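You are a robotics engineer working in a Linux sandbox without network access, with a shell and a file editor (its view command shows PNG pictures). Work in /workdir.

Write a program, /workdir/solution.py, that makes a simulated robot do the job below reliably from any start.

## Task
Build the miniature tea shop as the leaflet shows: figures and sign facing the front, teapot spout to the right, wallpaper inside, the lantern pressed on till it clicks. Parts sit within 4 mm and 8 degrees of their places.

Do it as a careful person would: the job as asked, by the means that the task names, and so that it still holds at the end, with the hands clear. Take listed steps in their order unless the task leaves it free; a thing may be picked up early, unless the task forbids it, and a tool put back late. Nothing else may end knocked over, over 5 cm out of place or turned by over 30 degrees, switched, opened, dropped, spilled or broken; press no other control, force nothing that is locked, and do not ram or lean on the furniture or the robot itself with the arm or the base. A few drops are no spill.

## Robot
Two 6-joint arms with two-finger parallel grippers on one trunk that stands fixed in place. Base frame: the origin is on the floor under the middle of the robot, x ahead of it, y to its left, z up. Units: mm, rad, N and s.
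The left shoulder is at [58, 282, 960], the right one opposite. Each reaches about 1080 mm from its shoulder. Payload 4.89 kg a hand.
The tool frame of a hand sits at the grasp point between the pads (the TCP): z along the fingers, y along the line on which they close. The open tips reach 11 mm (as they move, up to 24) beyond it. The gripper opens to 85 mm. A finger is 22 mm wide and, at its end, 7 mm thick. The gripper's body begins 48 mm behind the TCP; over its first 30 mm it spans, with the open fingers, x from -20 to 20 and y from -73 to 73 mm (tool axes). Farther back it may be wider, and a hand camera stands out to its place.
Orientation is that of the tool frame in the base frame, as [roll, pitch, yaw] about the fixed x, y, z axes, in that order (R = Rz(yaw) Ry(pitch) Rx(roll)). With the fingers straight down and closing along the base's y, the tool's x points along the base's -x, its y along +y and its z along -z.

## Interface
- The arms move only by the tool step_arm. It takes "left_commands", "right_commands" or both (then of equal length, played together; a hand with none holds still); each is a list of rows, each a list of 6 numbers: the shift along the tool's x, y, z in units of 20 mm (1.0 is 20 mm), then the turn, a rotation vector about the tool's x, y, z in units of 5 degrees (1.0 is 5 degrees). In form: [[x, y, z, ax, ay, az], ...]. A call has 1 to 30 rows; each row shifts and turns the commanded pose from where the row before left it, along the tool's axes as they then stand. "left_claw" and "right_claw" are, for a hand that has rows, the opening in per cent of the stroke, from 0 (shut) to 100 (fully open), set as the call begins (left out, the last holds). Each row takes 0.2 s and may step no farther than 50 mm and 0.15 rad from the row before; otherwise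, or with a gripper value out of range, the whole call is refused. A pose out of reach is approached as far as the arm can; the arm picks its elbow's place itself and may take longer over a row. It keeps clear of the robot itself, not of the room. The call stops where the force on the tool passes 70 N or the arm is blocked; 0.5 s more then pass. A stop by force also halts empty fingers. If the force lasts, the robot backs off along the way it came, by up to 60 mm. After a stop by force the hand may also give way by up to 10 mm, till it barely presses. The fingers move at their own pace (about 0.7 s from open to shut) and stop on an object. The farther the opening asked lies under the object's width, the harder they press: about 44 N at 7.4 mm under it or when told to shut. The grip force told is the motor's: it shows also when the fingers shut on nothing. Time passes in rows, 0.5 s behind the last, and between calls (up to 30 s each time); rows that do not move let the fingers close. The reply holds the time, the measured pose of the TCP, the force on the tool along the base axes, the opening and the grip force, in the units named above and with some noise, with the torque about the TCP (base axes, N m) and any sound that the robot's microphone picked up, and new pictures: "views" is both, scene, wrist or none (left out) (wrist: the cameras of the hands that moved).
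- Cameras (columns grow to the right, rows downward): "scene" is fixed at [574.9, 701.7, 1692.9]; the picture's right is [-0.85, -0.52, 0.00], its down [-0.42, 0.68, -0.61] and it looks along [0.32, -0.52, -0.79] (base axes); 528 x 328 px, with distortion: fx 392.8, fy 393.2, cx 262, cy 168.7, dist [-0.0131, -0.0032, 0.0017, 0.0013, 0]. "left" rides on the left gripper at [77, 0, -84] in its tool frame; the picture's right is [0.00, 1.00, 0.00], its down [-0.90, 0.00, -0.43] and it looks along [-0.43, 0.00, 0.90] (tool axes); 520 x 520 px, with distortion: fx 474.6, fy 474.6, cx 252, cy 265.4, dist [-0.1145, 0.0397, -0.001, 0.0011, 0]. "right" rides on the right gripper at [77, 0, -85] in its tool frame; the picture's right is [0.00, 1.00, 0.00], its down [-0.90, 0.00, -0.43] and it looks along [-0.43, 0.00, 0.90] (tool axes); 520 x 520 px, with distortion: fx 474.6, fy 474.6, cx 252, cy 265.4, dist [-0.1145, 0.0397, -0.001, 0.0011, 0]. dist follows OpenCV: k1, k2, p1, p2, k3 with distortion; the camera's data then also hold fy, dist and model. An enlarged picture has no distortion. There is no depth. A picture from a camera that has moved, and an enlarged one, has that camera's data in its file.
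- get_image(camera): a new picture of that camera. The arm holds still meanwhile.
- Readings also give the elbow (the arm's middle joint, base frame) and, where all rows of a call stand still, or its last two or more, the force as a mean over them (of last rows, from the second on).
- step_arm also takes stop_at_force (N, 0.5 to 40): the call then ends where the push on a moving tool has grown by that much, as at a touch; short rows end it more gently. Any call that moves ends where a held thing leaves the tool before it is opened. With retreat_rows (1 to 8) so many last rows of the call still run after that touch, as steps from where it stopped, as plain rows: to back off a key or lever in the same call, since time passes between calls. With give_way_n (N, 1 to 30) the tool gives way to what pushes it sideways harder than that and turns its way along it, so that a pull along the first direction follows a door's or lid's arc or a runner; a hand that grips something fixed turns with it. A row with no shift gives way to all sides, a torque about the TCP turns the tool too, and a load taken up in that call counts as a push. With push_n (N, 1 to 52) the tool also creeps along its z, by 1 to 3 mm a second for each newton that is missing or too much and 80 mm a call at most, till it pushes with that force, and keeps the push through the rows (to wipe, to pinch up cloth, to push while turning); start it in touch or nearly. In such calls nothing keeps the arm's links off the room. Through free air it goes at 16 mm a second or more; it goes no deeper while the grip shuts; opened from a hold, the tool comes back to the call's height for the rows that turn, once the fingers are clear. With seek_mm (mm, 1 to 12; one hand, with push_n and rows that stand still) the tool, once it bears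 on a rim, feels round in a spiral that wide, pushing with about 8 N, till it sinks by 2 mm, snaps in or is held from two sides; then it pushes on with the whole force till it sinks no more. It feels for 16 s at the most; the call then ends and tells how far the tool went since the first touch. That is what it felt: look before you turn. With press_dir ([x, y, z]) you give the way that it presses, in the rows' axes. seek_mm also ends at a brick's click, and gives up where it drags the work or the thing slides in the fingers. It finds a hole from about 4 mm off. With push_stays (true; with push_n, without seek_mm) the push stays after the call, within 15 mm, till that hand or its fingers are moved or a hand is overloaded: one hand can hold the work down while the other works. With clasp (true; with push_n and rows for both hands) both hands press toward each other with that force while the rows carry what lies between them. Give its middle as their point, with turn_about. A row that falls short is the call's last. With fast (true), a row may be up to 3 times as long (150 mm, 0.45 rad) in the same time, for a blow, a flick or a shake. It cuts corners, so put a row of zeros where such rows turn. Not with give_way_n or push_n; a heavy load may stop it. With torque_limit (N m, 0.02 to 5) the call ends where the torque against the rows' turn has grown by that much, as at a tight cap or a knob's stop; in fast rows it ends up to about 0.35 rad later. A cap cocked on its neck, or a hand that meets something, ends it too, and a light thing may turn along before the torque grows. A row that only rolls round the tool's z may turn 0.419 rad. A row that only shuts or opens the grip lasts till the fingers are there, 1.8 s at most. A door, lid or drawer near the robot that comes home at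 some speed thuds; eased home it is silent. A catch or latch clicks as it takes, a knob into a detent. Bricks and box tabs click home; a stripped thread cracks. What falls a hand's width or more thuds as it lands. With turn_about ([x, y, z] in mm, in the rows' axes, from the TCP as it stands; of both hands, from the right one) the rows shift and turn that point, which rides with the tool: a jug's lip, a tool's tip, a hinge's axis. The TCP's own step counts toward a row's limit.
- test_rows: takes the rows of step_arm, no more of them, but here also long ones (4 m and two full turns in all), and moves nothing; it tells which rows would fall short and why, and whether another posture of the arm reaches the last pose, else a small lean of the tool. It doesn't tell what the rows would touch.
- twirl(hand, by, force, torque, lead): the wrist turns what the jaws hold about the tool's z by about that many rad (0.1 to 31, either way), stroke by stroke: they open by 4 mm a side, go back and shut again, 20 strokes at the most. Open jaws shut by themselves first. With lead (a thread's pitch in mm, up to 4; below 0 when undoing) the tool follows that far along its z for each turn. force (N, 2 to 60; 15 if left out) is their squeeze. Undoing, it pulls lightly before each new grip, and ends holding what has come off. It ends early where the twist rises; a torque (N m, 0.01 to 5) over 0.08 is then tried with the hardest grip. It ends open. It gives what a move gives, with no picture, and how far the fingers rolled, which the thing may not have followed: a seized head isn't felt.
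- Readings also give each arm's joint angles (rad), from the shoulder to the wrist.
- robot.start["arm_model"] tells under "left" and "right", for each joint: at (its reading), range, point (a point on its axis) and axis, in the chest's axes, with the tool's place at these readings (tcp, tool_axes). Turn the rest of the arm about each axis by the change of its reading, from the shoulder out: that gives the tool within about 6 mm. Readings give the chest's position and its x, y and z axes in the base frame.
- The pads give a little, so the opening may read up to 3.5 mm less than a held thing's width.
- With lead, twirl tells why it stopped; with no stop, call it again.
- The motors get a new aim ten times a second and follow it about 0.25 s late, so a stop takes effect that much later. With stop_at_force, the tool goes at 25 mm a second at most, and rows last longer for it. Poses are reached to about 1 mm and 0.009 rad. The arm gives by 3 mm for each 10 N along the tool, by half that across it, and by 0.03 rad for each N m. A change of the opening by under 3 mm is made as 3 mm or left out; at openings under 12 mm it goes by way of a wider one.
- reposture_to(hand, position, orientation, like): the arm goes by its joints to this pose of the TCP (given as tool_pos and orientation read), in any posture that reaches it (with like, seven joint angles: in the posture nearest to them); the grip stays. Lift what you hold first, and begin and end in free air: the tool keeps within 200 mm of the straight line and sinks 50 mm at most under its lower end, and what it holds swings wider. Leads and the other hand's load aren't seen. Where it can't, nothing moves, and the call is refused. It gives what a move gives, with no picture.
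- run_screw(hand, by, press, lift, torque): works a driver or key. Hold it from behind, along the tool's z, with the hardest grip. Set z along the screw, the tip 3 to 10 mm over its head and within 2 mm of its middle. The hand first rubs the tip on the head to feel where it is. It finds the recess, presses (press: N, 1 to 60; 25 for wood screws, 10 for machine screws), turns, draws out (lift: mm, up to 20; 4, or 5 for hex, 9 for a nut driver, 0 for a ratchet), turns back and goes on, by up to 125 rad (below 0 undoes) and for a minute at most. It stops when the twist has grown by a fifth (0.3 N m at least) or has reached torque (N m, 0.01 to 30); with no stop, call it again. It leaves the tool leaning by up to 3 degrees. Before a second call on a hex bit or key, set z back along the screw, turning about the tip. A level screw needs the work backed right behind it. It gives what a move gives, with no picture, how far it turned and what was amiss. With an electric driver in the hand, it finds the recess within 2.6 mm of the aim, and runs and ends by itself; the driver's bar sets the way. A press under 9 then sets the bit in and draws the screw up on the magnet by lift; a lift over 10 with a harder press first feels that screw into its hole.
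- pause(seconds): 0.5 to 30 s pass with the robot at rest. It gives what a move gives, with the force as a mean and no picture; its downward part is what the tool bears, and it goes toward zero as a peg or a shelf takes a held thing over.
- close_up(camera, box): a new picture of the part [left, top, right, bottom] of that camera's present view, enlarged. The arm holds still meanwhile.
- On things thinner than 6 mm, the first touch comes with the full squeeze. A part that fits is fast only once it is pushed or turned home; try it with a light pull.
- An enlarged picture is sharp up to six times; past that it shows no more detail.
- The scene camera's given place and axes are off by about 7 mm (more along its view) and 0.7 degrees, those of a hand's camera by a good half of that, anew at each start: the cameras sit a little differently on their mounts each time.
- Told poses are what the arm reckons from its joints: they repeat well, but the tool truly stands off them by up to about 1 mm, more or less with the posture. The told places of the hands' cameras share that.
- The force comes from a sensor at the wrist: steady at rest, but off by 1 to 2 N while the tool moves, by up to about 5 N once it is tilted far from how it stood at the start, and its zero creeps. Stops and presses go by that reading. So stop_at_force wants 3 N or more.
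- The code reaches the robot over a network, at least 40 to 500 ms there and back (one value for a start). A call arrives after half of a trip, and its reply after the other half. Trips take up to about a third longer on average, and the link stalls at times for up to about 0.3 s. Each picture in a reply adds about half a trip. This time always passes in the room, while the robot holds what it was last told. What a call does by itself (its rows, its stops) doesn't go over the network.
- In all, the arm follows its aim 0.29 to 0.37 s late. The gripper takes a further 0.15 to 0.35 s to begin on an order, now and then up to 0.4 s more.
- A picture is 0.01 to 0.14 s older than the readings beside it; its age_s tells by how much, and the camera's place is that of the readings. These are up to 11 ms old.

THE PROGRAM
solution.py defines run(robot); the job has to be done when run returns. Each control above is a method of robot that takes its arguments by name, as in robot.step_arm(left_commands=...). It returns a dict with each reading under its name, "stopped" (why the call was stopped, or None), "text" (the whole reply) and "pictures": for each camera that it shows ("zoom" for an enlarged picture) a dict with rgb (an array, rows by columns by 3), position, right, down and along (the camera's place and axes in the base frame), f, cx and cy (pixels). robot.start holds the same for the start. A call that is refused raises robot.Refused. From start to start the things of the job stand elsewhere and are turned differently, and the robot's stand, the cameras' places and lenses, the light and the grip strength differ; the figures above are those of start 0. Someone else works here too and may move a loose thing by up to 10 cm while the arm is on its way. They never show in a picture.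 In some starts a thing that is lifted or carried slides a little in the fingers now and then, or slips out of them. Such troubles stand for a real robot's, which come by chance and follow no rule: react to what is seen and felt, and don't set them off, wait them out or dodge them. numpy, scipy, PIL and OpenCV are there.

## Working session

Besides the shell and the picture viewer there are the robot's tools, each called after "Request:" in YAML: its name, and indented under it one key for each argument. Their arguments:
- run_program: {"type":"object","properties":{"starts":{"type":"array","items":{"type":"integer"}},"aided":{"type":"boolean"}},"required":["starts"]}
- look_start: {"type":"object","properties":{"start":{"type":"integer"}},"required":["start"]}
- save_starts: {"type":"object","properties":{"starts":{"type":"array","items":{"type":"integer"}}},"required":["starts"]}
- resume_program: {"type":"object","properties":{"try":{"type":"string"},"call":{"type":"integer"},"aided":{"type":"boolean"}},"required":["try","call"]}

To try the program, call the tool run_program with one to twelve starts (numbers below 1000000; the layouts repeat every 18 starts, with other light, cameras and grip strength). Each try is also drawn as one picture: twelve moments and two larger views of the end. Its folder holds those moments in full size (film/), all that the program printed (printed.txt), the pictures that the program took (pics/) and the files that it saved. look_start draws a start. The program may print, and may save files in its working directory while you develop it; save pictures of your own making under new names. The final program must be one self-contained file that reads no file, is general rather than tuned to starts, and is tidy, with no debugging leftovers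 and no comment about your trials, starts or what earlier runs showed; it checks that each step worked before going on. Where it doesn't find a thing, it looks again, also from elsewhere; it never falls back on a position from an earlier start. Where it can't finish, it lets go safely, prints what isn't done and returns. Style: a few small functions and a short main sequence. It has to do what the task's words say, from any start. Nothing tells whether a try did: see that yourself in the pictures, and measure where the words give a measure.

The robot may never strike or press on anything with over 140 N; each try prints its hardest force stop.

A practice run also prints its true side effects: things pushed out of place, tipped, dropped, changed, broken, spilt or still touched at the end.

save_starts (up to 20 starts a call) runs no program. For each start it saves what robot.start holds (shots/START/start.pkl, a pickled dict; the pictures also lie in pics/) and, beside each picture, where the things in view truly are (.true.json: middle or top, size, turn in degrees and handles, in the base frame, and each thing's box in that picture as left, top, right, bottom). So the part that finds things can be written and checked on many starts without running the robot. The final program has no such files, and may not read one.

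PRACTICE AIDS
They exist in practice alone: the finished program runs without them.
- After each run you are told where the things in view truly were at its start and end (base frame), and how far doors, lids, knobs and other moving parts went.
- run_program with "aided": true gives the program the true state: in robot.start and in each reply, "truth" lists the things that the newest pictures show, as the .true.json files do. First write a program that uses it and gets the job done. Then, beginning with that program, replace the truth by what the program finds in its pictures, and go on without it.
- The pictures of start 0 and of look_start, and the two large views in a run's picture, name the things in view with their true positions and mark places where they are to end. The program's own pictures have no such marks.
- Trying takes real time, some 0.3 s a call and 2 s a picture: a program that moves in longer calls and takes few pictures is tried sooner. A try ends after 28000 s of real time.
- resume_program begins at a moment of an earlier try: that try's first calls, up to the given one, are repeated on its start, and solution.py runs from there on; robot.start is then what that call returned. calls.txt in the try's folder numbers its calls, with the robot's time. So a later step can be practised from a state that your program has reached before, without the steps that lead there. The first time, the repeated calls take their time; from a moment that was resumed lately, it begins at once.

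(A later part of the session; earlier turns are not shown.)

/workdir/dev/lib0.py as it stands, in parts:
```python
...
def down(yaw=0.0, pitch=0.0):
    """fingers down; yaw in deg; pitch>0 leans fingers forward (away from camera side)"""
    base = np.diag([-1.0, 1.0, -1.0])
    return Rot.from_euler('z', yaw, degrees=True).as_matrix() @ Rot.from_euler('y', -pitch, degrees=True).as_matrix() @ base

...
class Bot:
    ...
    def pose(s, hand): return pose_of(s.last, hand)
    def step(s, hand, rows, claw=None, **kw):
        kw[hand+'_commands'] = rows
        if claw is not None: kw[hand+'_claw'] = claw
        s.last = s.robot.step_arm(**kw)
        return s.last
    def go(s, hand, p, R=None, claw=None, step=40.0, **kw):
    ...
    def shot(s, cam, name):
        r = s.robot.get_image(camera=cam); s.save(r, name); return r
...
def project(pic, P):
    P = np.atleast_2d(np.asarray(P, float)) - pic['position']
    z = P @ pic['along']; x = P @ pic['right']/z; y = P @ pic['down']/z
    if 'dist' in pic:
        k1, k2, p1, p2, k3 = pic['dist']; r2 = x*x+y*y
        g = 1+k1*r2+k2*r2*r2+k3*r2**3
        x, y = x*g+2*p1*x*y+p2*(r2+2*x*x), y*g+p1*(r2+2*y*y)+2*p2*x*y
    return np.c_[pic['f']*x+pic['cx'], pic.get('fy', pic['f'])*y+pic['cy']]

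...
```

View /workdir/tmp/a.png

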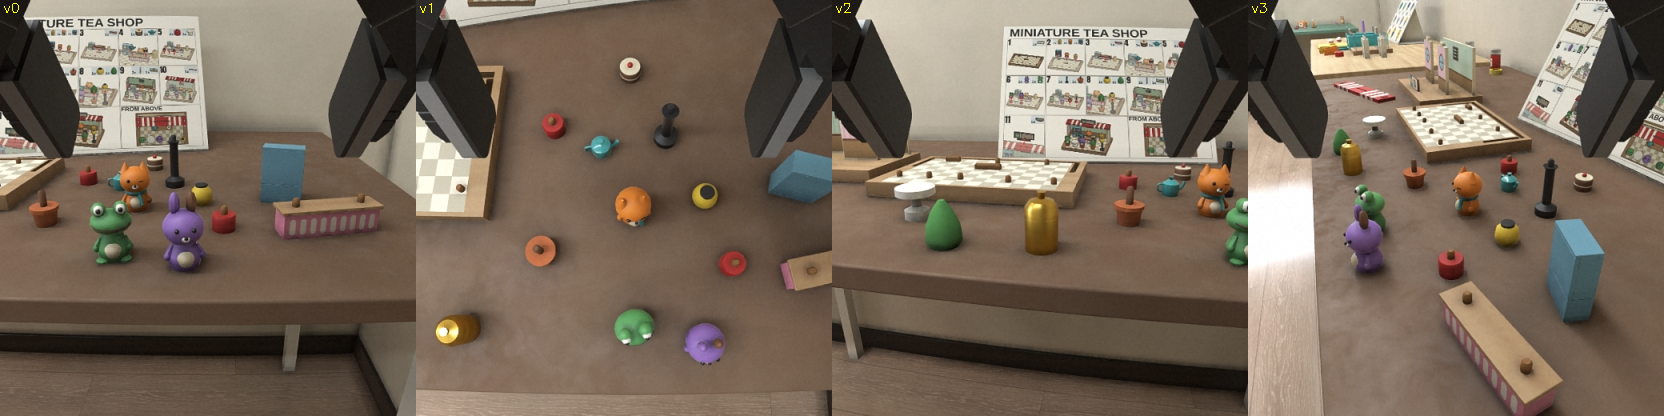

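View /workdir/tmp/b.png

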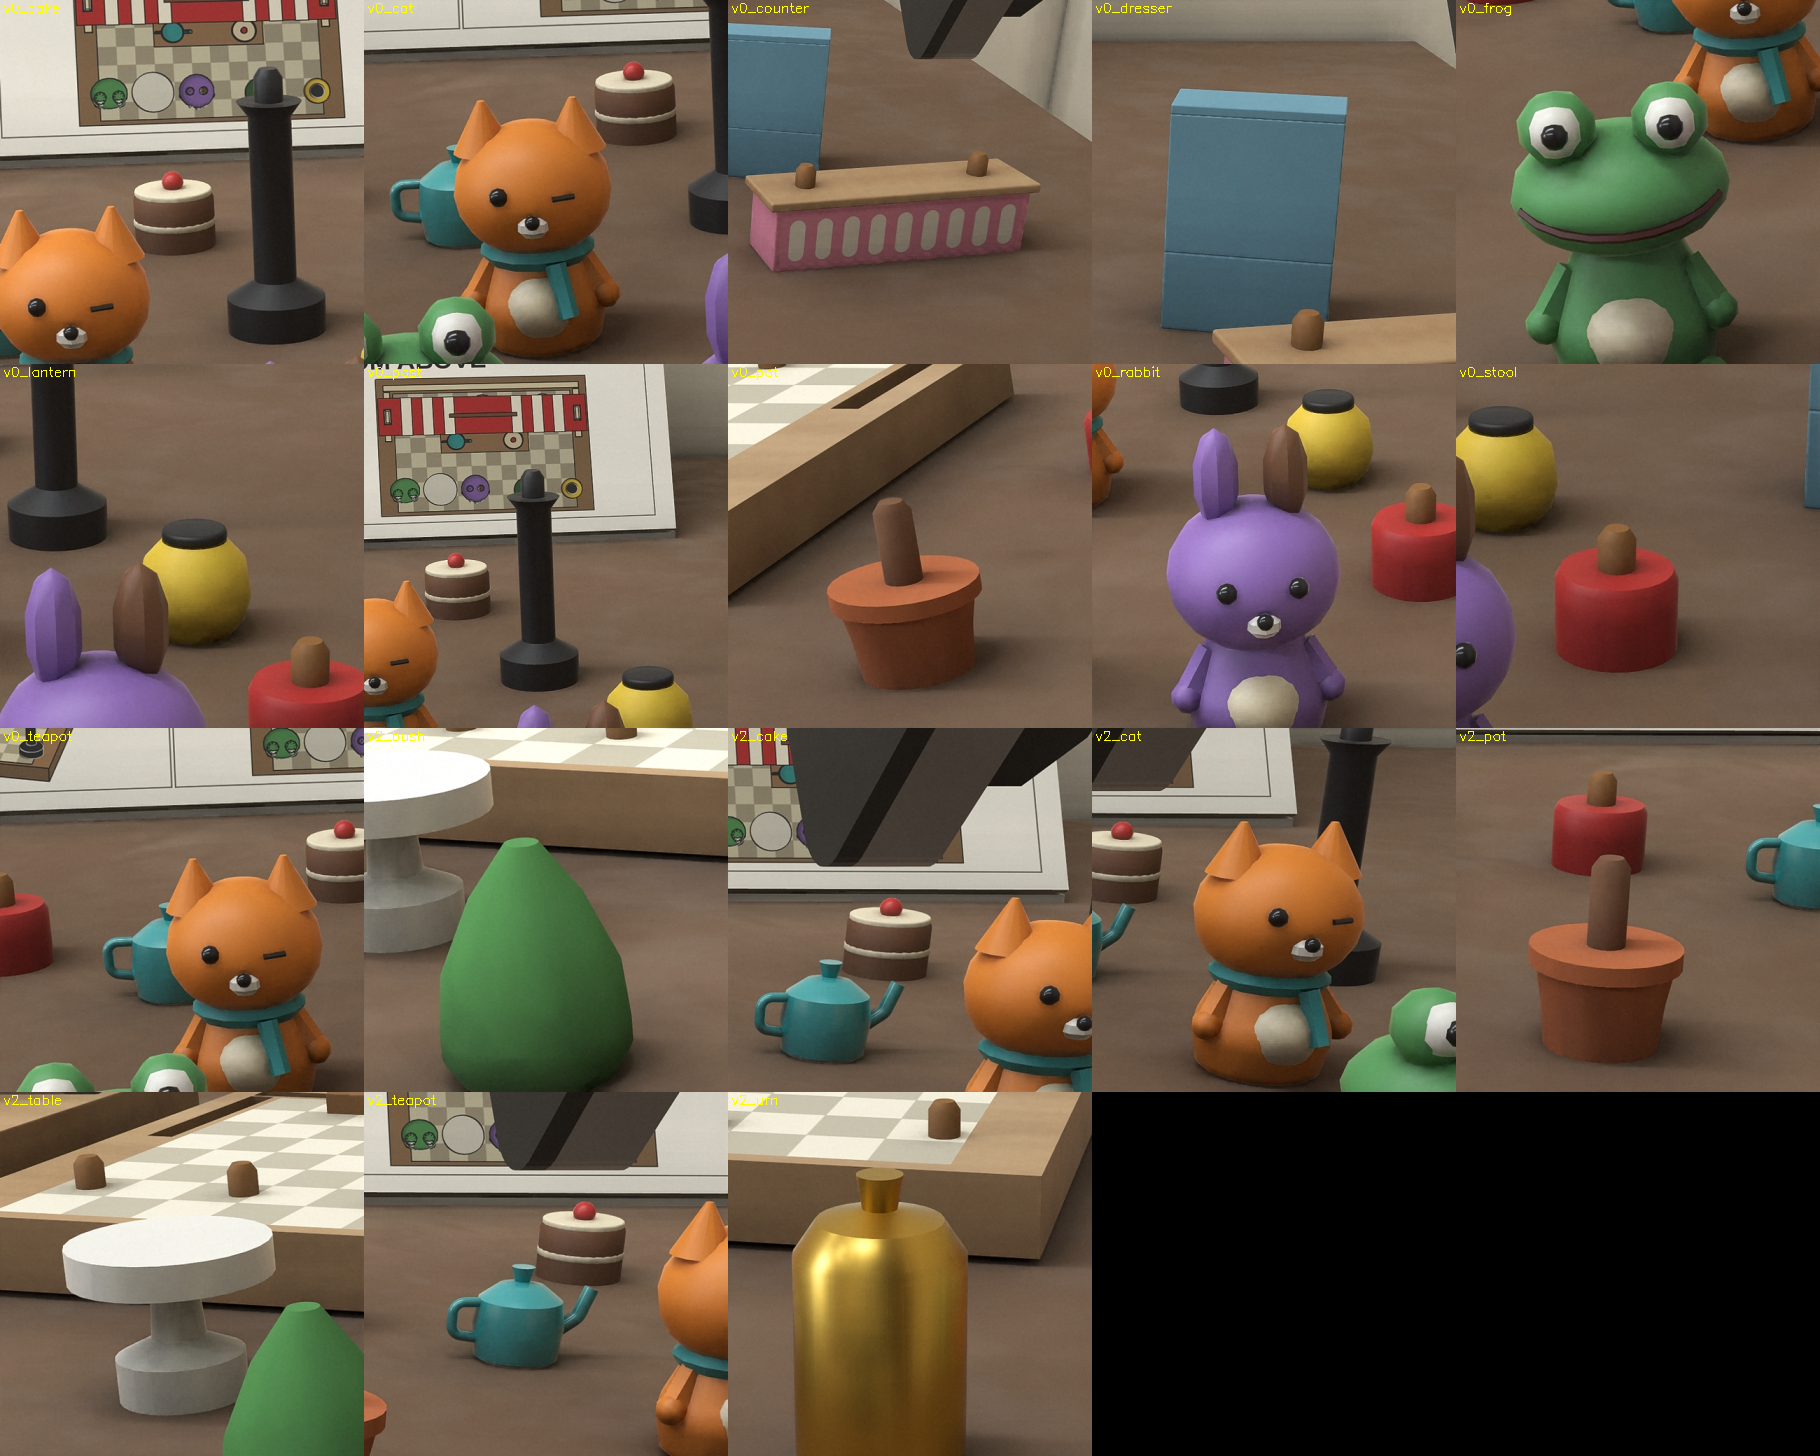

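```bash
cd /workdir; cat > dev/geo.py <<'EOF'
import sys; sys.path.insert(0,'dev')
from lib0 import *
def load(f): return pickle.load(open(f,'rb'))
def rays(pic, uv):
    uv=np.atleast_2d(np.asarray(uv,float))
    K=np.array([[pic['f'],0,pic['cx']],[0,pic.get('fy',pic['f']),pic['cy']],[0,0,1]])
    xy=cv2.undistortPointsIter(uv[:,None],K,np.array(pic.get('dist',[0]*5),float),None,None,(3,50,1e-9))[:,0]
    d=xy[:,:1]*pic['right']+xy[:,1:]*pic['down']+pic['along']
    return d/np.linalg.norm(d,axis=1,keepdims=True)
def on_plane(pic, uv, z):
    d=rays(pic,uv); return pic['position']+d*((z-pic['position'][2])/d[:,2])[:,None]
def ortho(pic, origin, ex, ey, xr, yr, s):
    xs=np.arange(xr[0],xr[1],1/s); ys=np.arange(yr[1],yr[0],-1/s)
    X,Y=np.meshgrid(xs,ys)
    P=np.asarray(origin,float)+X[...,None]*np.asarray(ex)+Y[...,None]*np.asarray(ey)
    uv=project(pic,P.reshape(-1,3)).reshape(*X.shape,2).astype(np.float32)
    return cv2.remap(pic['rgb'],uv[...,0],uv[...,1],cv2.INTER_CUBIC)
def grid(im, xr, yr, s, step=10):
    im=np.ascontiguousarray(im[...,::-1])
    for x in range(int(np.ceil(xr[0]/step))*step,int(xr[1]),step):
        u=int(round((x-xr[0])*s)); cv2.line(im,(u,0),(u,8),(0,255,255),1); cv2.putText(im,str(x),(u-10,20),0,0.35,(0,255,255),1)
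        for y in range(int(np.ceil(yr[0]/step))*step,int(yr[1]),step):
            v=int(round((yr[1]-y)*s)); cv2.drawMarker(im,(u,v),(255,0,0),cv2.MARKER_CROSS,3)
    for y in range(int(np.ceil(yr[0]/step))*step,int(yr[1]),step):
        v=int(round((yr[1]-y)*s)); cv2.putText(im,str(y),(0,v+4),0,0.35,(0,255,255),1)
    return im
def frame(yaw):
    a=np.radians(yaw); return np.array([np.cos(a),np.sin(a),0]),np.array([-np.sin(a),np.cos(a),0])
EOF
python3 - <<'EOF'
import sys; sys.path.insert(0,'dev')
from geo import *
ex,ey=frame(-91)
p=load('runs/005_start9/v0.pkl')
im=ortho(p,[889,-6,762],ex,ey,(-150,150),(-105,105),5)
cv2.imwrite('tmp/a.png',grid(im,(-150,150),(-105,105),5))
EOF
```

```text
(no output)
```

View /workdir/tmp/a.png

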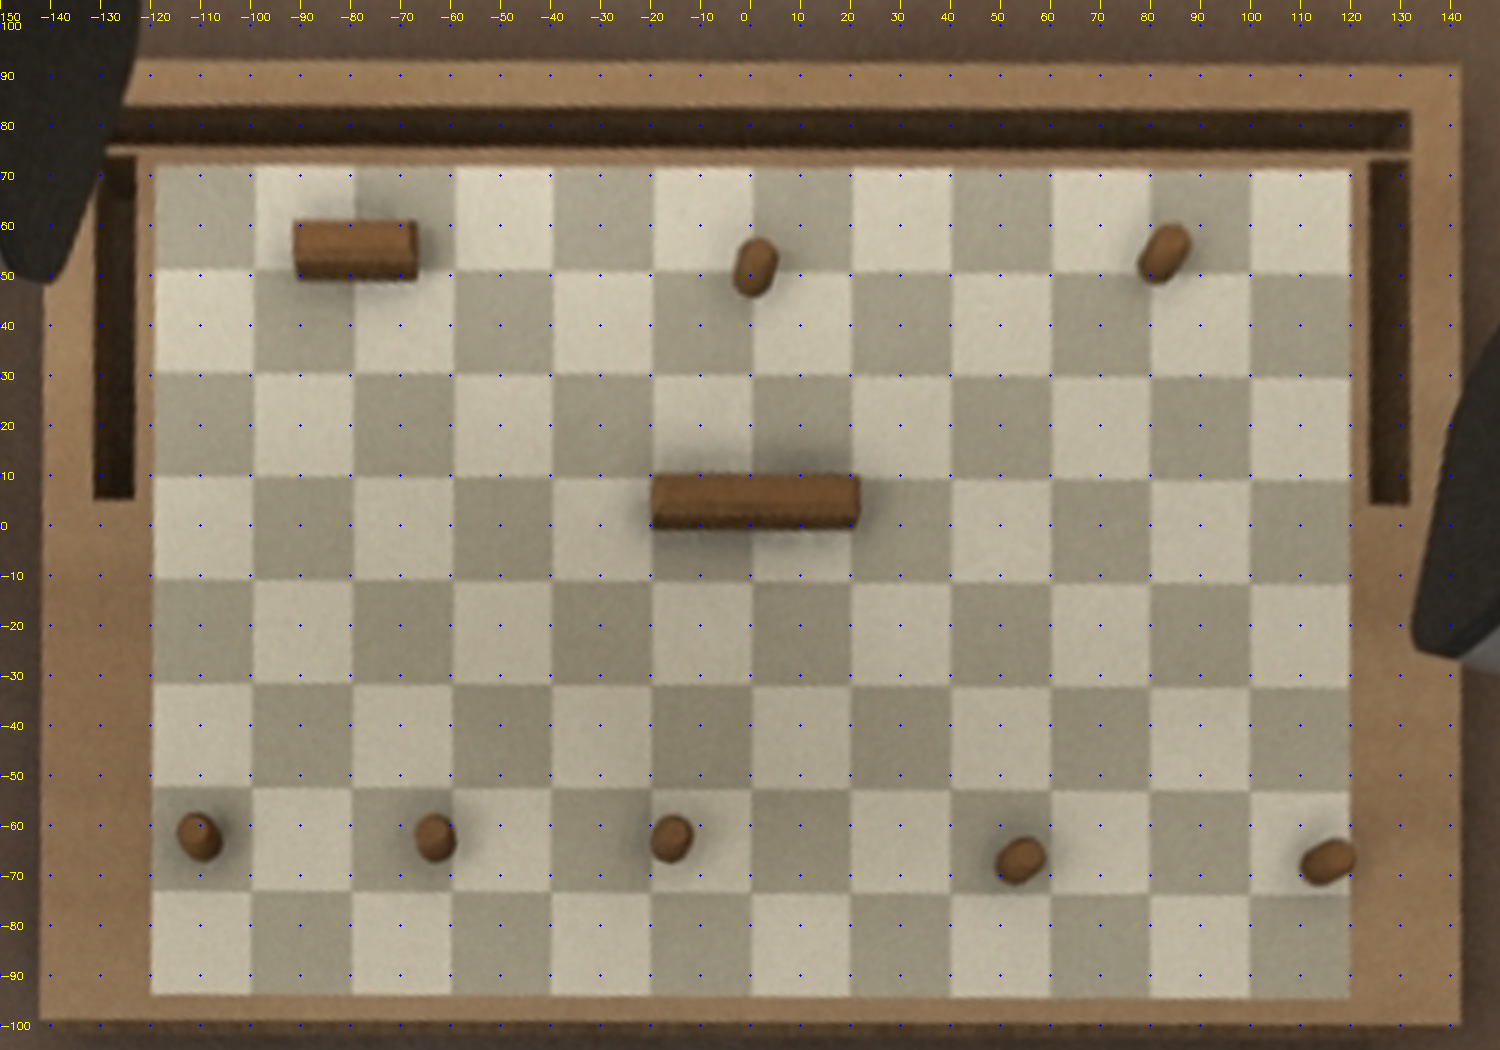

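```bash
cd /workdir; cat > dev/e1.py <<'EOF'

def run(robot):
    b = Bot(robot)
    b.go('right', [650, -420, 1050], down())
    # floor: push at its front edge (x=794)
    b.go('left', [770, 100, 850], down(), claw=0)
    b.go('left', [770, 100, 772])
    r = b.go('left', [800, 100, 772], step=5, stop_at_force=15)
    print(r['text'])
    b.go('left', [765, 100, 772])
    b.go('left', [765, 100, 900])
    b.go('left', [835, 230, 900])
    b.go('left', [835, 230, 772])
    r = b.go('left', [870, 230, 772], step=5, stop_at_force=15)
    print(r['text'])
    b.go('left', [830, 230, 772])
    b.go('left', [830, 230, 900])
    b.go('left', [760, 200, 1050], claw=100)
    b.shot('left', 'after')
    b.shot('scene', 'scene')
EOF
cat dev/lib0.py dev/e1.py > solution.py
```

```text
(no output)
```

Request:
run_program:
  starts: [9]

```text
start 9: the program ran to its end; ended at 24 s after 14 calls; force stops 0; side effects: none; picture: runs/007_start9/film.png
truly, at the start (base frame, mm): miniature shop floor middle [889.0, -6.0, 755.0], turned -91.0 degrees; miniature dresser middle [830.0, -489.0, 776.0], turned 76.0 degrees; miniature counter middle [739.0, -524.0, 760.0], turned -79.0 degrees; miniature tea urn middle [674.0, -129.0, 767.0], turned 170.0 degrees; miniature teapot middle [877.0, -269.0, 753.0], turned -81.0 degrees; miniature cake middle [980.0, -302.0, 749.0], turned -17.0 degrees; miniature table middle [733.0, 26.0, 758.0], turned 125.0 degrees; miniature stool middle [904.0, -213.0, 753.0], turned 67.0 degrees; miniature stool middle [743.0, -411.0, 753.0], turned -160.0 degrees; miniature plant pot middle [755.0, -209.0, 760.0], turned -87.0 degrees; miniature bush middle [666.0, -38.0, 762.0], turned -20.0 degrees; miniature lamp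 post middle [892.0, -344.0, 777.0], turned -158.0 degrees; small cat figure middle [801.0, -305.0, 769.0], turned -79.0 degrees; small frog figure middle [680.0, -306.0, 768.0], turned -79.0 degrees; small rabbit figure middle [665.0, -374.0, 775.0], turned -80.0 degrees; long miniature wall middle [1003.0, 312.0, 813.0], turned -91.0 degrees
truly, at the end (base frame, mm): miniature shop floor middle [899.0, -7.0, 755.0], turned -94.0 degrees; miniature dresser middle [830.0, -489.0, 776.0], turned 76.0 degrees; miniature counter middle [739.0, -524.0, 760.0], turned -79.0 degrees; miniature tea urn middle [674.0, -129.0, 767.0], turned 170.0 degrees; miniature teapot middle [877.0, -269.0, 753.0], turned -81.0 degrees; miniature cake middle [980.0, -302.0, 749.0], turned -17.0 degrees; miniature table middle [733.0, 26.0, 758.0], turned 125.0 degrees; miniature stool middle [904.0, -213.0, 753.0], turned 67.0 degrees; miniature stool middle [743.0, -411.0, 753.0], turned -160.0 degrees; miniature plant pot middle [755.0, -209.0, 760.0], turned -87.0 degrees; miniature bush middle [666.0, -38.0, 762.0], turned -20.0 degrees; miniature lamp post middle [892.0, -344.0, 777.0], turned -158.0 degrees; small cat figure middle [801.0, -305.0, 769.0], turned -79.0 degrees; small frog figure middle [680.0, -306.0, 768.0], turned -79.0 degrees; small rabbit figure middle [665.0, -374.0, 775.0], turned -80.0 degrees; long miniature wall middle [1016.0, 318.0, 813.0], turned -87.0 degrees
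2.5] open 0.0
time_s: 8.3
left_tool_pos: [799.5, 100.1, 772.7]
left_orientation: [-3.142, -0.002, -3.142]
left_force: [-5.7, 0.3, 2.5]
left_wrist_torque: [-0.01, -0.08, -0.02]
left_opening: 0.0
left_gripper_force: 34.7
left_joint angles: [0.241, 0.969, 0.0, 1.098, 2.065, 1.571, 0.241]
left_elbow: [398.0, 330.0, 1201.2]
right_tool_pos: [649.7, -420.2, 1049.8]
right_orientation: [-3.142, 0.0, -3.141]
right_force: [-0.4, 0.0, 0.2]
right_wrist_torque: [0.01, -0.07, 0.0]
right_opening: 85.3
right_gripper_force: 0.0
right_joint angles: [-0.229, 0.216, 0.0, 1.567, 1.785, 1.571, -0.23]
right_elbow: [150.8, -434.0, 1375.1]
left joints allow a turn about the tool's z of: [3.142, -2.793]
chest position: [-0.1, -0.1, 959.9]
chest axes: [[1.0, 0.0, 0.0002], [0.0, 1.0, 0.0], [-0.0002, 0.0, 1.0]]
go left [765. 100. 772.] -> [766.5  99.8 771.3] rot err [ 0.05 -0.34 -0.11] None t 9.5 F [0.4, 0.6, 1.0] open 0.0
go left [765. 100. 900.] -> [765.7  99.7 900. ] rot err [0.   0.   0.13] None t 11.4 F [-0.1, 0.3, -0.2] open 0.0
go left [835. 230. 900.] -> [834.7 230.6 899.1] rot err [ 0.07  0.11 -0.  ] None t 13.2 F [-0.3, 0.4, 0.3] open 0.0
go left [835. 230. 772.] -> [834.2 229.9 772.7] rot err [-0.07  0.    0.  ] None t 15.1 F [0.4, 0.7, 0.5] open 0.0
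go left [870. 230. 772.] -> [868.6 228.6 772.7] rot err [ 0.07  0.34 -0.06] None t 17.6 F [-7.0, -1.8, 3.3] open 0.0
time_s: 17.6
left_tool_pos: [868.6, 228.6, 772.7]
left_orientation: [-3.14, -0.004, 3.142]
left_force: [-7.0, -1.8, 3.3]
left_wrist_torque: [-0.17, 0.06, -0.01]
left_opening: 0.0
left_gripper_force: 34.8
left_joint angles: [0.07, 1.031, 0.0, 0.97, 1.998, 1.569, 0.07]
left_elbow: [423.2, 387.9, 1178.2]
right_tool_pos: [649.9, -420.4, 1049.9]
right_orientation: [-3.142, 0.0, -3.141]
right_force: [-0.2, -0.3, 0.0]
right_wrist_torque: [0.06, -0.04, 0.0]
right_opening: 85.3
right_gripper_force: 0.1
right_joint angles: [-0.229, 0.216, 0.0, 1.567, 1.785, 1.571, -0.23]
right_elbow: [150.8, -434.0, 1375.1]
left joints allow a turn about the tool's z of: [3.142, -2.967]
chest position: [-0.2, -0.2, 959.9]
chest axes: [[1.0, 0.0, 0.0002], [0.0, 1.0, 0.0001], [-0.0002, -0.0001, 1.0]]
go left [830. 230. 772.] -> [832.1 231.2 770.5] rot err [-0.06 -0.46 -0.01] None t 18.8 F [0.0, 0.0, -0.1] open 0.0
go left [830. 230. 900.] -> [830.9 229.8 900.5] rot err [0. 0. 0.] None t 20.6 F [-0.4, -0.1, -0.1] open 0.0
go left [ 760.  200. 1050.] -> [ 759.3  200.4 1050.5] rot err [ 0.06  0.11 -0.06] None t 22.7 F [-0.6, 0.2, 0.1] open 84.7
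```

```bash
cd /workdir; cat > dev/e1.py <<'EOF'

def run(robot):
    b = Bot(robot)
    b.go('right', [650, -420, 1050], down())
    b.go('left', [861, 61, 860], down(-29), claw=0)
    b.go('left', [861+20*.485, 61+20*.875, 800])
    r = b.go('left', [861+20*.485, 61+20*.875, 770], step=5, stop_at_force=4)
    z = b.pose('left')[0][2]
    r = robot.pause(seconds=0.5); print(r['left_force'], r['left_tool_pos'])
    b.go('left', [861+20*.485, 61+20*.875, 810], claw=30)
    b.go('left', [861, 61, 810])
    b.go('left', [861, 61, z+1.5])
    b.shot('left', 'pre')
    r = b.step('left', [[0]*6], claw=0); print(r['left_opening'], r['left_gripper_force'], r['left_force'])
    b.go('left', [861, 61, z+15], step=5)
    r = robot.pause(seconds=0.5); print(r['left_force'], r['left_wrist_torque'], r['left_opening'])
    b.shot('left', 'lift')
    b.go('left', [770, 90, z+15], down(-90), step=15)
    r = robot.pause(seconds=0.5); print(r['left_force'], r['left_wrist_torque'], r['left_opening'])
    b.go('left', [770, 90, z+1.5], step=5)
    b.step('left', [[0]*6], claw=30)
    b.go('left', [770, 90, 900])
    b.go('left', [700, 90, 1000], down(), claw=100)
    b.shot('left', 'after')
    b.shot('scene', 'scene')
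EOF
cat dev/lib0.py dev/e1.py > solution.py
```

```text
(no output)
```

Request:
run_program:
  starts: [16]

```text
start 16: the program ran to its end; ended at 29 s after 21 calls; force stops 0; side effects: none; picture: runs/008_start16/film.png
truly, at the start (base frame, mm): miniature shop floor middle [858.0, 55.0, 755.0], turned -29.0 degrees; miniature dresser middle [765.0, -415.0, 776.0], turned -15.0 degrees; miniature counter middle [983.0, -269.0, 760.0], turned -89.0 degrees; miniature tea urn middle [633.0, -47.0, 767.0], turned -43.0 degrees; miniature teapot middle [912.0, -226.0, 753.0], turned 64.0 degrees; miniature cake middle [981.0, -387.0, 749.0], turned 69.0 degrees; miniature table middle [995.0, -143.0, 758.0], turned 18.0 degrees; miniature stool middle [896.0, -403.0, 753.0], turned -135.0 degrees; miniature stool middle [786.0, -328.0, 753.0], turned -78.0 degrees; miniature plant pot middle [841.0, -154.0, 760.0], turned -116.0 degrees; miniature bush middle [867.0, -486.0, 762.0], turned 17.0 degrees; miniature lamp post middle [845.0, -315.0, 777.0], turned 59.0 degrees; small cat figure middle [744.0, -223.0, 769.0], turned -62.0 degrees; small frog figure middle [681.0, -141.0, 768.0], turned 111.0 degrees; small rabbit figure middle [688.0, -292.0, 775.0], turned -79.0 degrees; long miniature wall middle [959.0, 371.0, 813.0], turned -87.0 degrees
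truly, at the end (base frame, mm): miniature shop floor middle [765.0, 90.0, 755.0], turned -89.0 degrees; miniature dresser middle [765.0, -415.0, 776.0], turned -15.0 degrees; miniature counter middle [983.0, -269.0, 760.0], turned -89.0 degrees; miniature tea urn middle [633.0, -47.0, 767.0], turned -43.0 degrees; miniature cake middle [981.0, -387.0, 749.0], turned 69.0 degrees; miniature table middle [995.0, -143.0, 758.0], turned 18.0 degrees; miniature stool middle [896.0, -403.0, 753.0], turned -135.0 degrees; miniature stool middle [786.0, -328.0, 753.0], turned -78.0 degrees; miniature plant pot middle [841.0, -154.0, 760.0], turned -116.0 degrees; miniature bush middle [867.0, -486.0, 762.0], turned 17.0 degrees; miniature lamp post middle [845.0, -315.0, 777.0], turned 59.0 degrees; small cat figure middle [744.0, -223.0, 769.0], turned -62.0 degrees; small frog figure middle [681.0, -141.0, 768.0], turned 111.0 degrees; small rabbit figure middle [688.0, -292.0, 775.0], turned -79.0 degrees; long miniature wall middle [974.0, 381.0, 813.0], turned -81.0 degrees; short miniature wall middle [903.0, 441.0, 818.0], turned -81.0 degrees
go right [ 650. -420. 1050.] -> [ 649.5 -420.4 1049.8] rot err [ 0.03 -0.06 -0.03] None t 1.1 F [0.2, 0.4, 0.4] open 85.1
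go left [861.  61. 860.] -> [861.1  61.1 859.7] rot err [-0.09  0.11 -0.09] None t 3.5 F [0.1, -0.2, 0.0] open 0.0
go left [870.7  78.5 800. ] -> [871.1  79.  800.3] rot err [-0.11 -0.23 -0.  ] None t 4.7 F [0.3, -0.1, 0.2] open 0.0
go left [870.7  78.5 770. ] -> [870.8  78.7 786.8] rot err [0. 0. 0.] stopped in row 5 (left hand): the force on the tool changed by as much as was asked; the commanded pose now lies on the row's line, as far along as the tool got t 6.4 F [0.0, -0.5, 1.3] open 0.0
[0.5, -0.5, 0.3] [870.7, 78.7, 786.8]
go left [870.7  78.5 810. ] -> [871.   78.2 810.1] rot err [0. 0. 0.] None t 9.2 F [-0.2, -0.3, -0.2] open 26.0
go left [861.  61. 810.] -> [861.   60.9 809.9] rot err [ 0.   -0.11 -0.  ] None t 10.4 F [0.0, -0.3, 0.0] open 26.0
go left [861.   61.  788.3] -> [861.2  61.  788.2] rot err [-0.    0.11  0.  ] None t 11.5 F [0.3, -0.2, 0.5] open 26.0
8.1 32.2 [-1.1, -2.3, 0.2]
go left [861.   61.  801.8] -> [862.   62.  802.4] rot err [-0.07  0.11  0.  ] None t 14.7 F [0.0, -1.0, -7.0] open 8.1
[0.4, -0.5, -7.6] [0.11, 0.02, 0.0] 8.1
go left [770.   90.  801.8] -> [768.6  90.7 800.8] rot err [ 0.2  -0.23 -0.93] None t 18.7 F [-2.2, 0.4, -6.8] open 8.1
[-2.2, 0.3, -6.9] [0.09, 0.08, 0.41] 8.1
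go left [770.   90.  788.3] -> [770.4  89.7 790.2] rot err [-0.   -0.06  0.  ] None t 21.3 F [-2.9, 0.0, -3.5] open 8.1
go left [770.  90. 900.] -> [769.8  89.6 898.5] rot err [-0.29  0.17  0.8 ] None t 24.5 F [0.1, -0.4, -0.3] open 25.5
go left [ 700.   90. 1000.] -> [700.4  89.7 999.5] rot err [-0.21  0.23 -0.21] None t 28.1 F [-0.1, 0.0, 0.3] open 85.1
```

View /workdir/runs/008_start16/film.png

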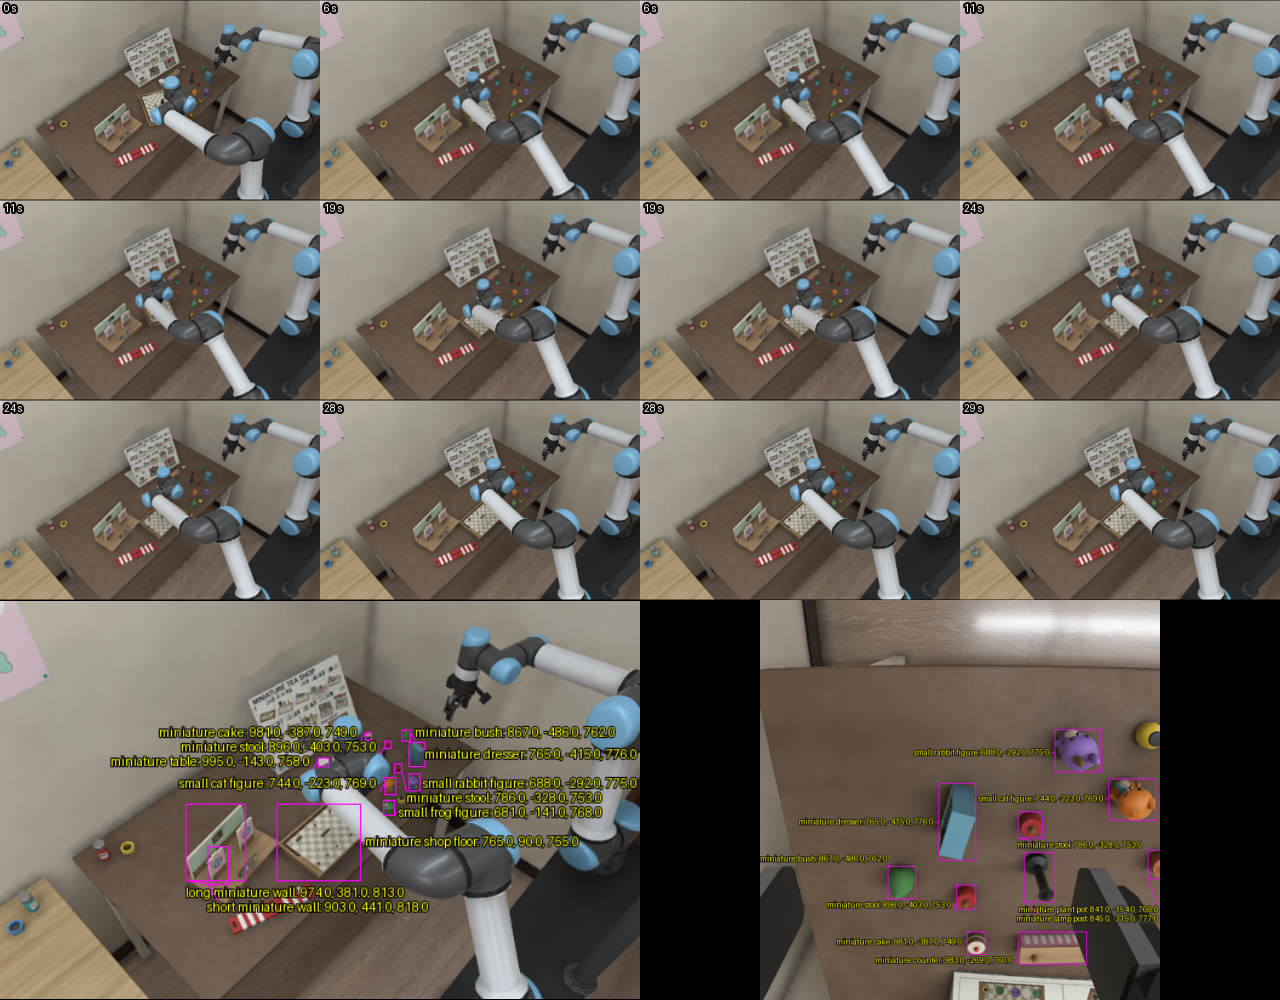

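```bash
cd /workdir
cat > dev/lib1.py <<'EOF'
import numpy as np, cv2, pickle, time
from scipy.spatial.transform import Rotation as Rot

def rz(a): return Rot.from_euler('z', a, degrees=True).as_matrix()
def axes(yaw, pitch): return Rot.from_euler('yz', [180-pitch, yaw], degrees=True).as_matrix()
def wrap(a): return (a+180) % 360-180

def ik(hand, p, R):
    s = 1.0 if hand == 'left' else -1.0
    M = np.diag([1, s, 1])
    p = M @ (np.asarray(p, float) - [60, 420*s, 960]); R = M @ R @ np.diag([1, s, 1])
    z = R[:, 2]; W = p - 242*z
    rad = np.hypot(W[0], W[1])
    az = np.arctan2(W[1], W[0]) + np.arcsin(min(1, 134/rad))
    u = np.array([np.cos(az), np.sin(az), 0]); v = np.array([-np.sin(az), np.cos(az), 0])
    a = np.cross(z, v); sn = np.linalg.norm(a); a /= sn
    P = W - 100*a
    r, h = P @ u, P[2]; d = np.hypot(r, h)
    q3 = np.arccos(np.clip((d*d-425**2-392**2)/(2*425*392), -1, 1))
    q1 = np.arctan2(r, h) - np.arctan2(392*np.sin(q3), 425+392*np.cos(q3))
    q4 = q1+q3-np.arctan2(-a[2], a @ u)
    q5 = np.arctan2(sn, -z @ v)
    q6 = np.arctan2(-a @ R[:, 1], -a @ R[:, 0])
    return np.array([-az, q1, q3, q4, q5, q6]), 817-d

def ok(hand, pose):
    q, m = ik(hand, pose[:3], axes(*pose[3:]))
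    return m > 10 and abs(q[5]) < 2.98 and q[2] < 2.7 and 0.35 < q[4] < 2.8

def unwrap(hand, pose):
    s = 1 if hand == 'left' else -1
    q, _ = ik(hand, pose[:3], axes(*pose[3:]))
    guess = s*np.degrees(q[5]-q[0])
    return np.r_[pose[:3], guess+wrap(pose[3]-guess), pose[4]]

class Arm:
    def __init__(s, robot, name):
        s.robot, s.name, s.r = robot, name, robot.start
        s.p, s.R = s.measured(); s.pose = np.r_[s.p, 0, 0]
    def measured(s):
        return np.array(s.r[s.name+'_tool_pos'], float), Rot.from_euler('xyz', s.r[s.name+'_orientation']).as_matrix()
    def rows(s, rows, claw=None, **kw):
        kw[s.name+'_commands'] = rows
        if claw is not None: kw[s.name+'_claw'] = claw
        s.r = s.robot.step_arm(**kw); return s.r
    def go(s, pose, claw=None, step=40., quiet=False, **kw):
        pose = np.array(pose, float)
        if len(pose) == 3: pose = np.r_[pose, s.pose[3:]]
        pose = unwrap(s.name, pose); d = pose-s.pose
        n = max(1, int(np.ceil(max(np.linalg.norm(d[:3])/step, np.hypot(*d[3:])/7.5))))
        rows = []
        for i in range(1, n+1):
            w = s.pose+d*i/n; R = axes(*w[3:])
            rows.append([float(v) for v in np.r_[s.R.T@(w[:3]-s.p)/20, Rot.from_matrix(s.R.T@R).as_rotvec(degrees=True)/5]])
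            s.p, s.R = w[:3], R
        for i in range(0, n, 30):
            r = s.rows(rows[i:i+30], claw, **kw)
            if r['stopped']: break
        p1, R1 = s.measured()
        if not quiet or r['stopped']:
            print('go', s.name, pose.round(1), 'err', (p1-pose[:3]).round(1), Rot.from_matrix(R1@s.R.T).as_rotvec(degrees=True).round(2), r['stopped'], 't', r['time_s'], 'F', r[s.name+'_force'], 'open', r[s.name+'_opening'])
        s.pose = pose
        if r['stopped']:
            s.p = p1; s.pose = np.r_[p1, pose[3:]]
        return r
    def save(s, r, name):
        for c, p in r['pictures'].items():
            pickle.dump(dict(p, truth=r.get('truth'), hand=s.name, reading={k: v for k, v in s.r.items() if k not in ('pictures', 'arm_model')}), open(f'{name}.pkl', 'wb'))
            return p
    def shot(s, name): return s.save(s.robot.get_image(camera=s.name), name)
    def zoom(s, box, name): return s.save(s.robot.close_up(camera=s.name, box=[float(v) for v in box]), name)

def project(pic, P):
    P = np.atleast_2d(np.asarray(P, float)) - pic['position']
    z = P @ pic['along']; x = P @ pic['right']/z; y = P @ pic['down']/z
    if 'dist' in pic:
        k1, k2, p1, p2, k3 = pic['dist']; r2 = x*x+y*y
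        g = 1+k1*r2+k2*r2*r2+k3*r2**3
        x, y = x*g+2*p1*x*y+p2*(r2+2*x*x), y*g+p1*(r2+2*y*y)+2*p2*x*y
    return np.c_[pic['f']*x+pic['cx'], pic.get('fy', pic['f'])*y+pic['cy']]

def view(target, dist, yaw, pitch):
    R = axes(yaw, pitch)
    return np.r_[np.array(target, float) - R @ (np.array([-0.43, 0, 0.903])*dist + [77, 0, -84.5]), yaw, pitch]

def zoom_at(arm, pic, P, half, name):
    u, v = project(pic, P)[0]
    u = float(np.clip(u, half, 520-half)); v = float(np.clip(v, half, 520-half))
    return arm.zoom([u-half, v-half, u+half, v+half], name)
EOF
python3 - <<'EOF'
import sys; sys.path.insert(0,'dev')
from lib1 import *
import lib0
print(np.abs(axes(30,20)-lib0.down(30,20)).max())
for h,t,d,y,p in [('right',[850,-380,740],480,180-25,-25),('right',[850,-60,740],480,180,-25),('left',[850,130,740],480,180,-25),('left',[850,450,740],480,180+25,-25),
   ('right',[850,-380,740],450,0,-5),('right',[850,-80,740],450,0,0),('left',[850,100,740],450,0,0),('left',[850,450,740],450,0,-5),('right',[850,-300,740],450,90,-15),('left',[850,300,740],450,-90,-15)]:
    v=view(t,d,y,p); print(h,unwrap(h,v).round(),ik(h,v[:3],axes(*v[3:]))[0].round(2),ik(h,v[:3],axes(*v[3:]))[1].round())
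EOF
```

```text
1.6653345369377348e-16
right [ 823. -367. 1111.  155.  -25.] [-0.06  0.45  1.26  2.12  1.73 -2.79] 157.0
right [ 820.  -60. 1111.  180.  -25.] [ 0.32  0.64  0.96  2.01  1.7  -2.85] 92.0
left [ 820.  130. 1111. -180.  -25.] [ 0.23  0.56  1.1   2.08  1.67 -2.93] 120.0
left [ 823.  437. 1111. -155.  -25.] [-0.16  0.43  1.28  2.14  1.69 -2.89] 162.0
right [ 762. -380. 1071.    0.   -5.] [-0.13  0.54  1.03  1.49  1.58 -0.13] 107.0
right [ 734.  -80. 1062.    0.    0.] [0.29 0.63 0.94 1.57 1.57 0.29] 88.0
left [ 734.  100. 1062.    0.    0.] [0.26 0.6  0.98 1.59 1.57 0.26] 96.0
left [ 762.  450. 1071.   -0.   -5.] [-0.23  0.54  1.04  1.49  1.59 -0.23] 107.0
right [ 850. -329. 1081.   90.  -15.] [ 0.02  0.8   0.61  1.41  1.83 -1.55] 38.0
left [ 850.  329. 1081.  -90.  -15.] [ 0.02  0.8   0.61  1.41  1.83 -1.55] 38.0
```

```bash
cd /workdir; cat > dev/e1.py <<'EOF'

def run(robot):
    L, R = Arm(robot, 'left'), Arm(robot, 'right')
    T = {t['name']: t for t in robot.start['truth']} if isinstance(robot.start['truth'], list) else None
    if T is None: T = {t['name']: t for t in robot.start['truth']['things']}
    F = np.array(T['miniature shop floor']['centre']); F[2] = 762
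    L.go([600, 450, 1080, 0, 0], quiet=True)
    R.go([700, -400, 1100, 0, 0], quiet=True)
    for i, (y, yaw) in enumerate([(-430, 160), (-170, 185)]):
        R.go(view([840, y, 740], 500, yaw, -25)); R.shot(f's{i}')
    for i, (d, yaw, pitch) in enumerate([(340, 190, -25), (300, 30, 15), (300, 90, 15)]):
        v = view(F, d, yaw, pitch)
        if ok('right', v): R.go(v); R.shot(f'fr{i}')
    R.go(view([1170, -150, 880], 480, 0, 35))
    p = R.shot('leaf0'); R.zoom([90, 60, 430, 400], 'leaf')
    R.go([600, -450, 1080, 0, 0], quiet=True)
    for i, (y, yaw) in enumerate([(480, -160), (130, -185)]):
        L.go(view([840, y, 740], 500, yaw, -25)); L.shot(f's{i+2}')
    for i, (d, yaw, pitch) in enumerate([(340, -190, -25), (300, -25, 15), (300, -90, 15)]):
        v = view(F, d, yaw, pitch)
        if ok('left', v): L.go(v); L.shot(f'fl{i}')
    W = np.array(T['long miniature wall']['centre']) - [60, 0, 20]
    L.go(view(W, 420, 0, 25)); L.shot('rack')
EOF
cat dev/lib1.py dev/e1.py > solution.py
```

```text
(no output)
```

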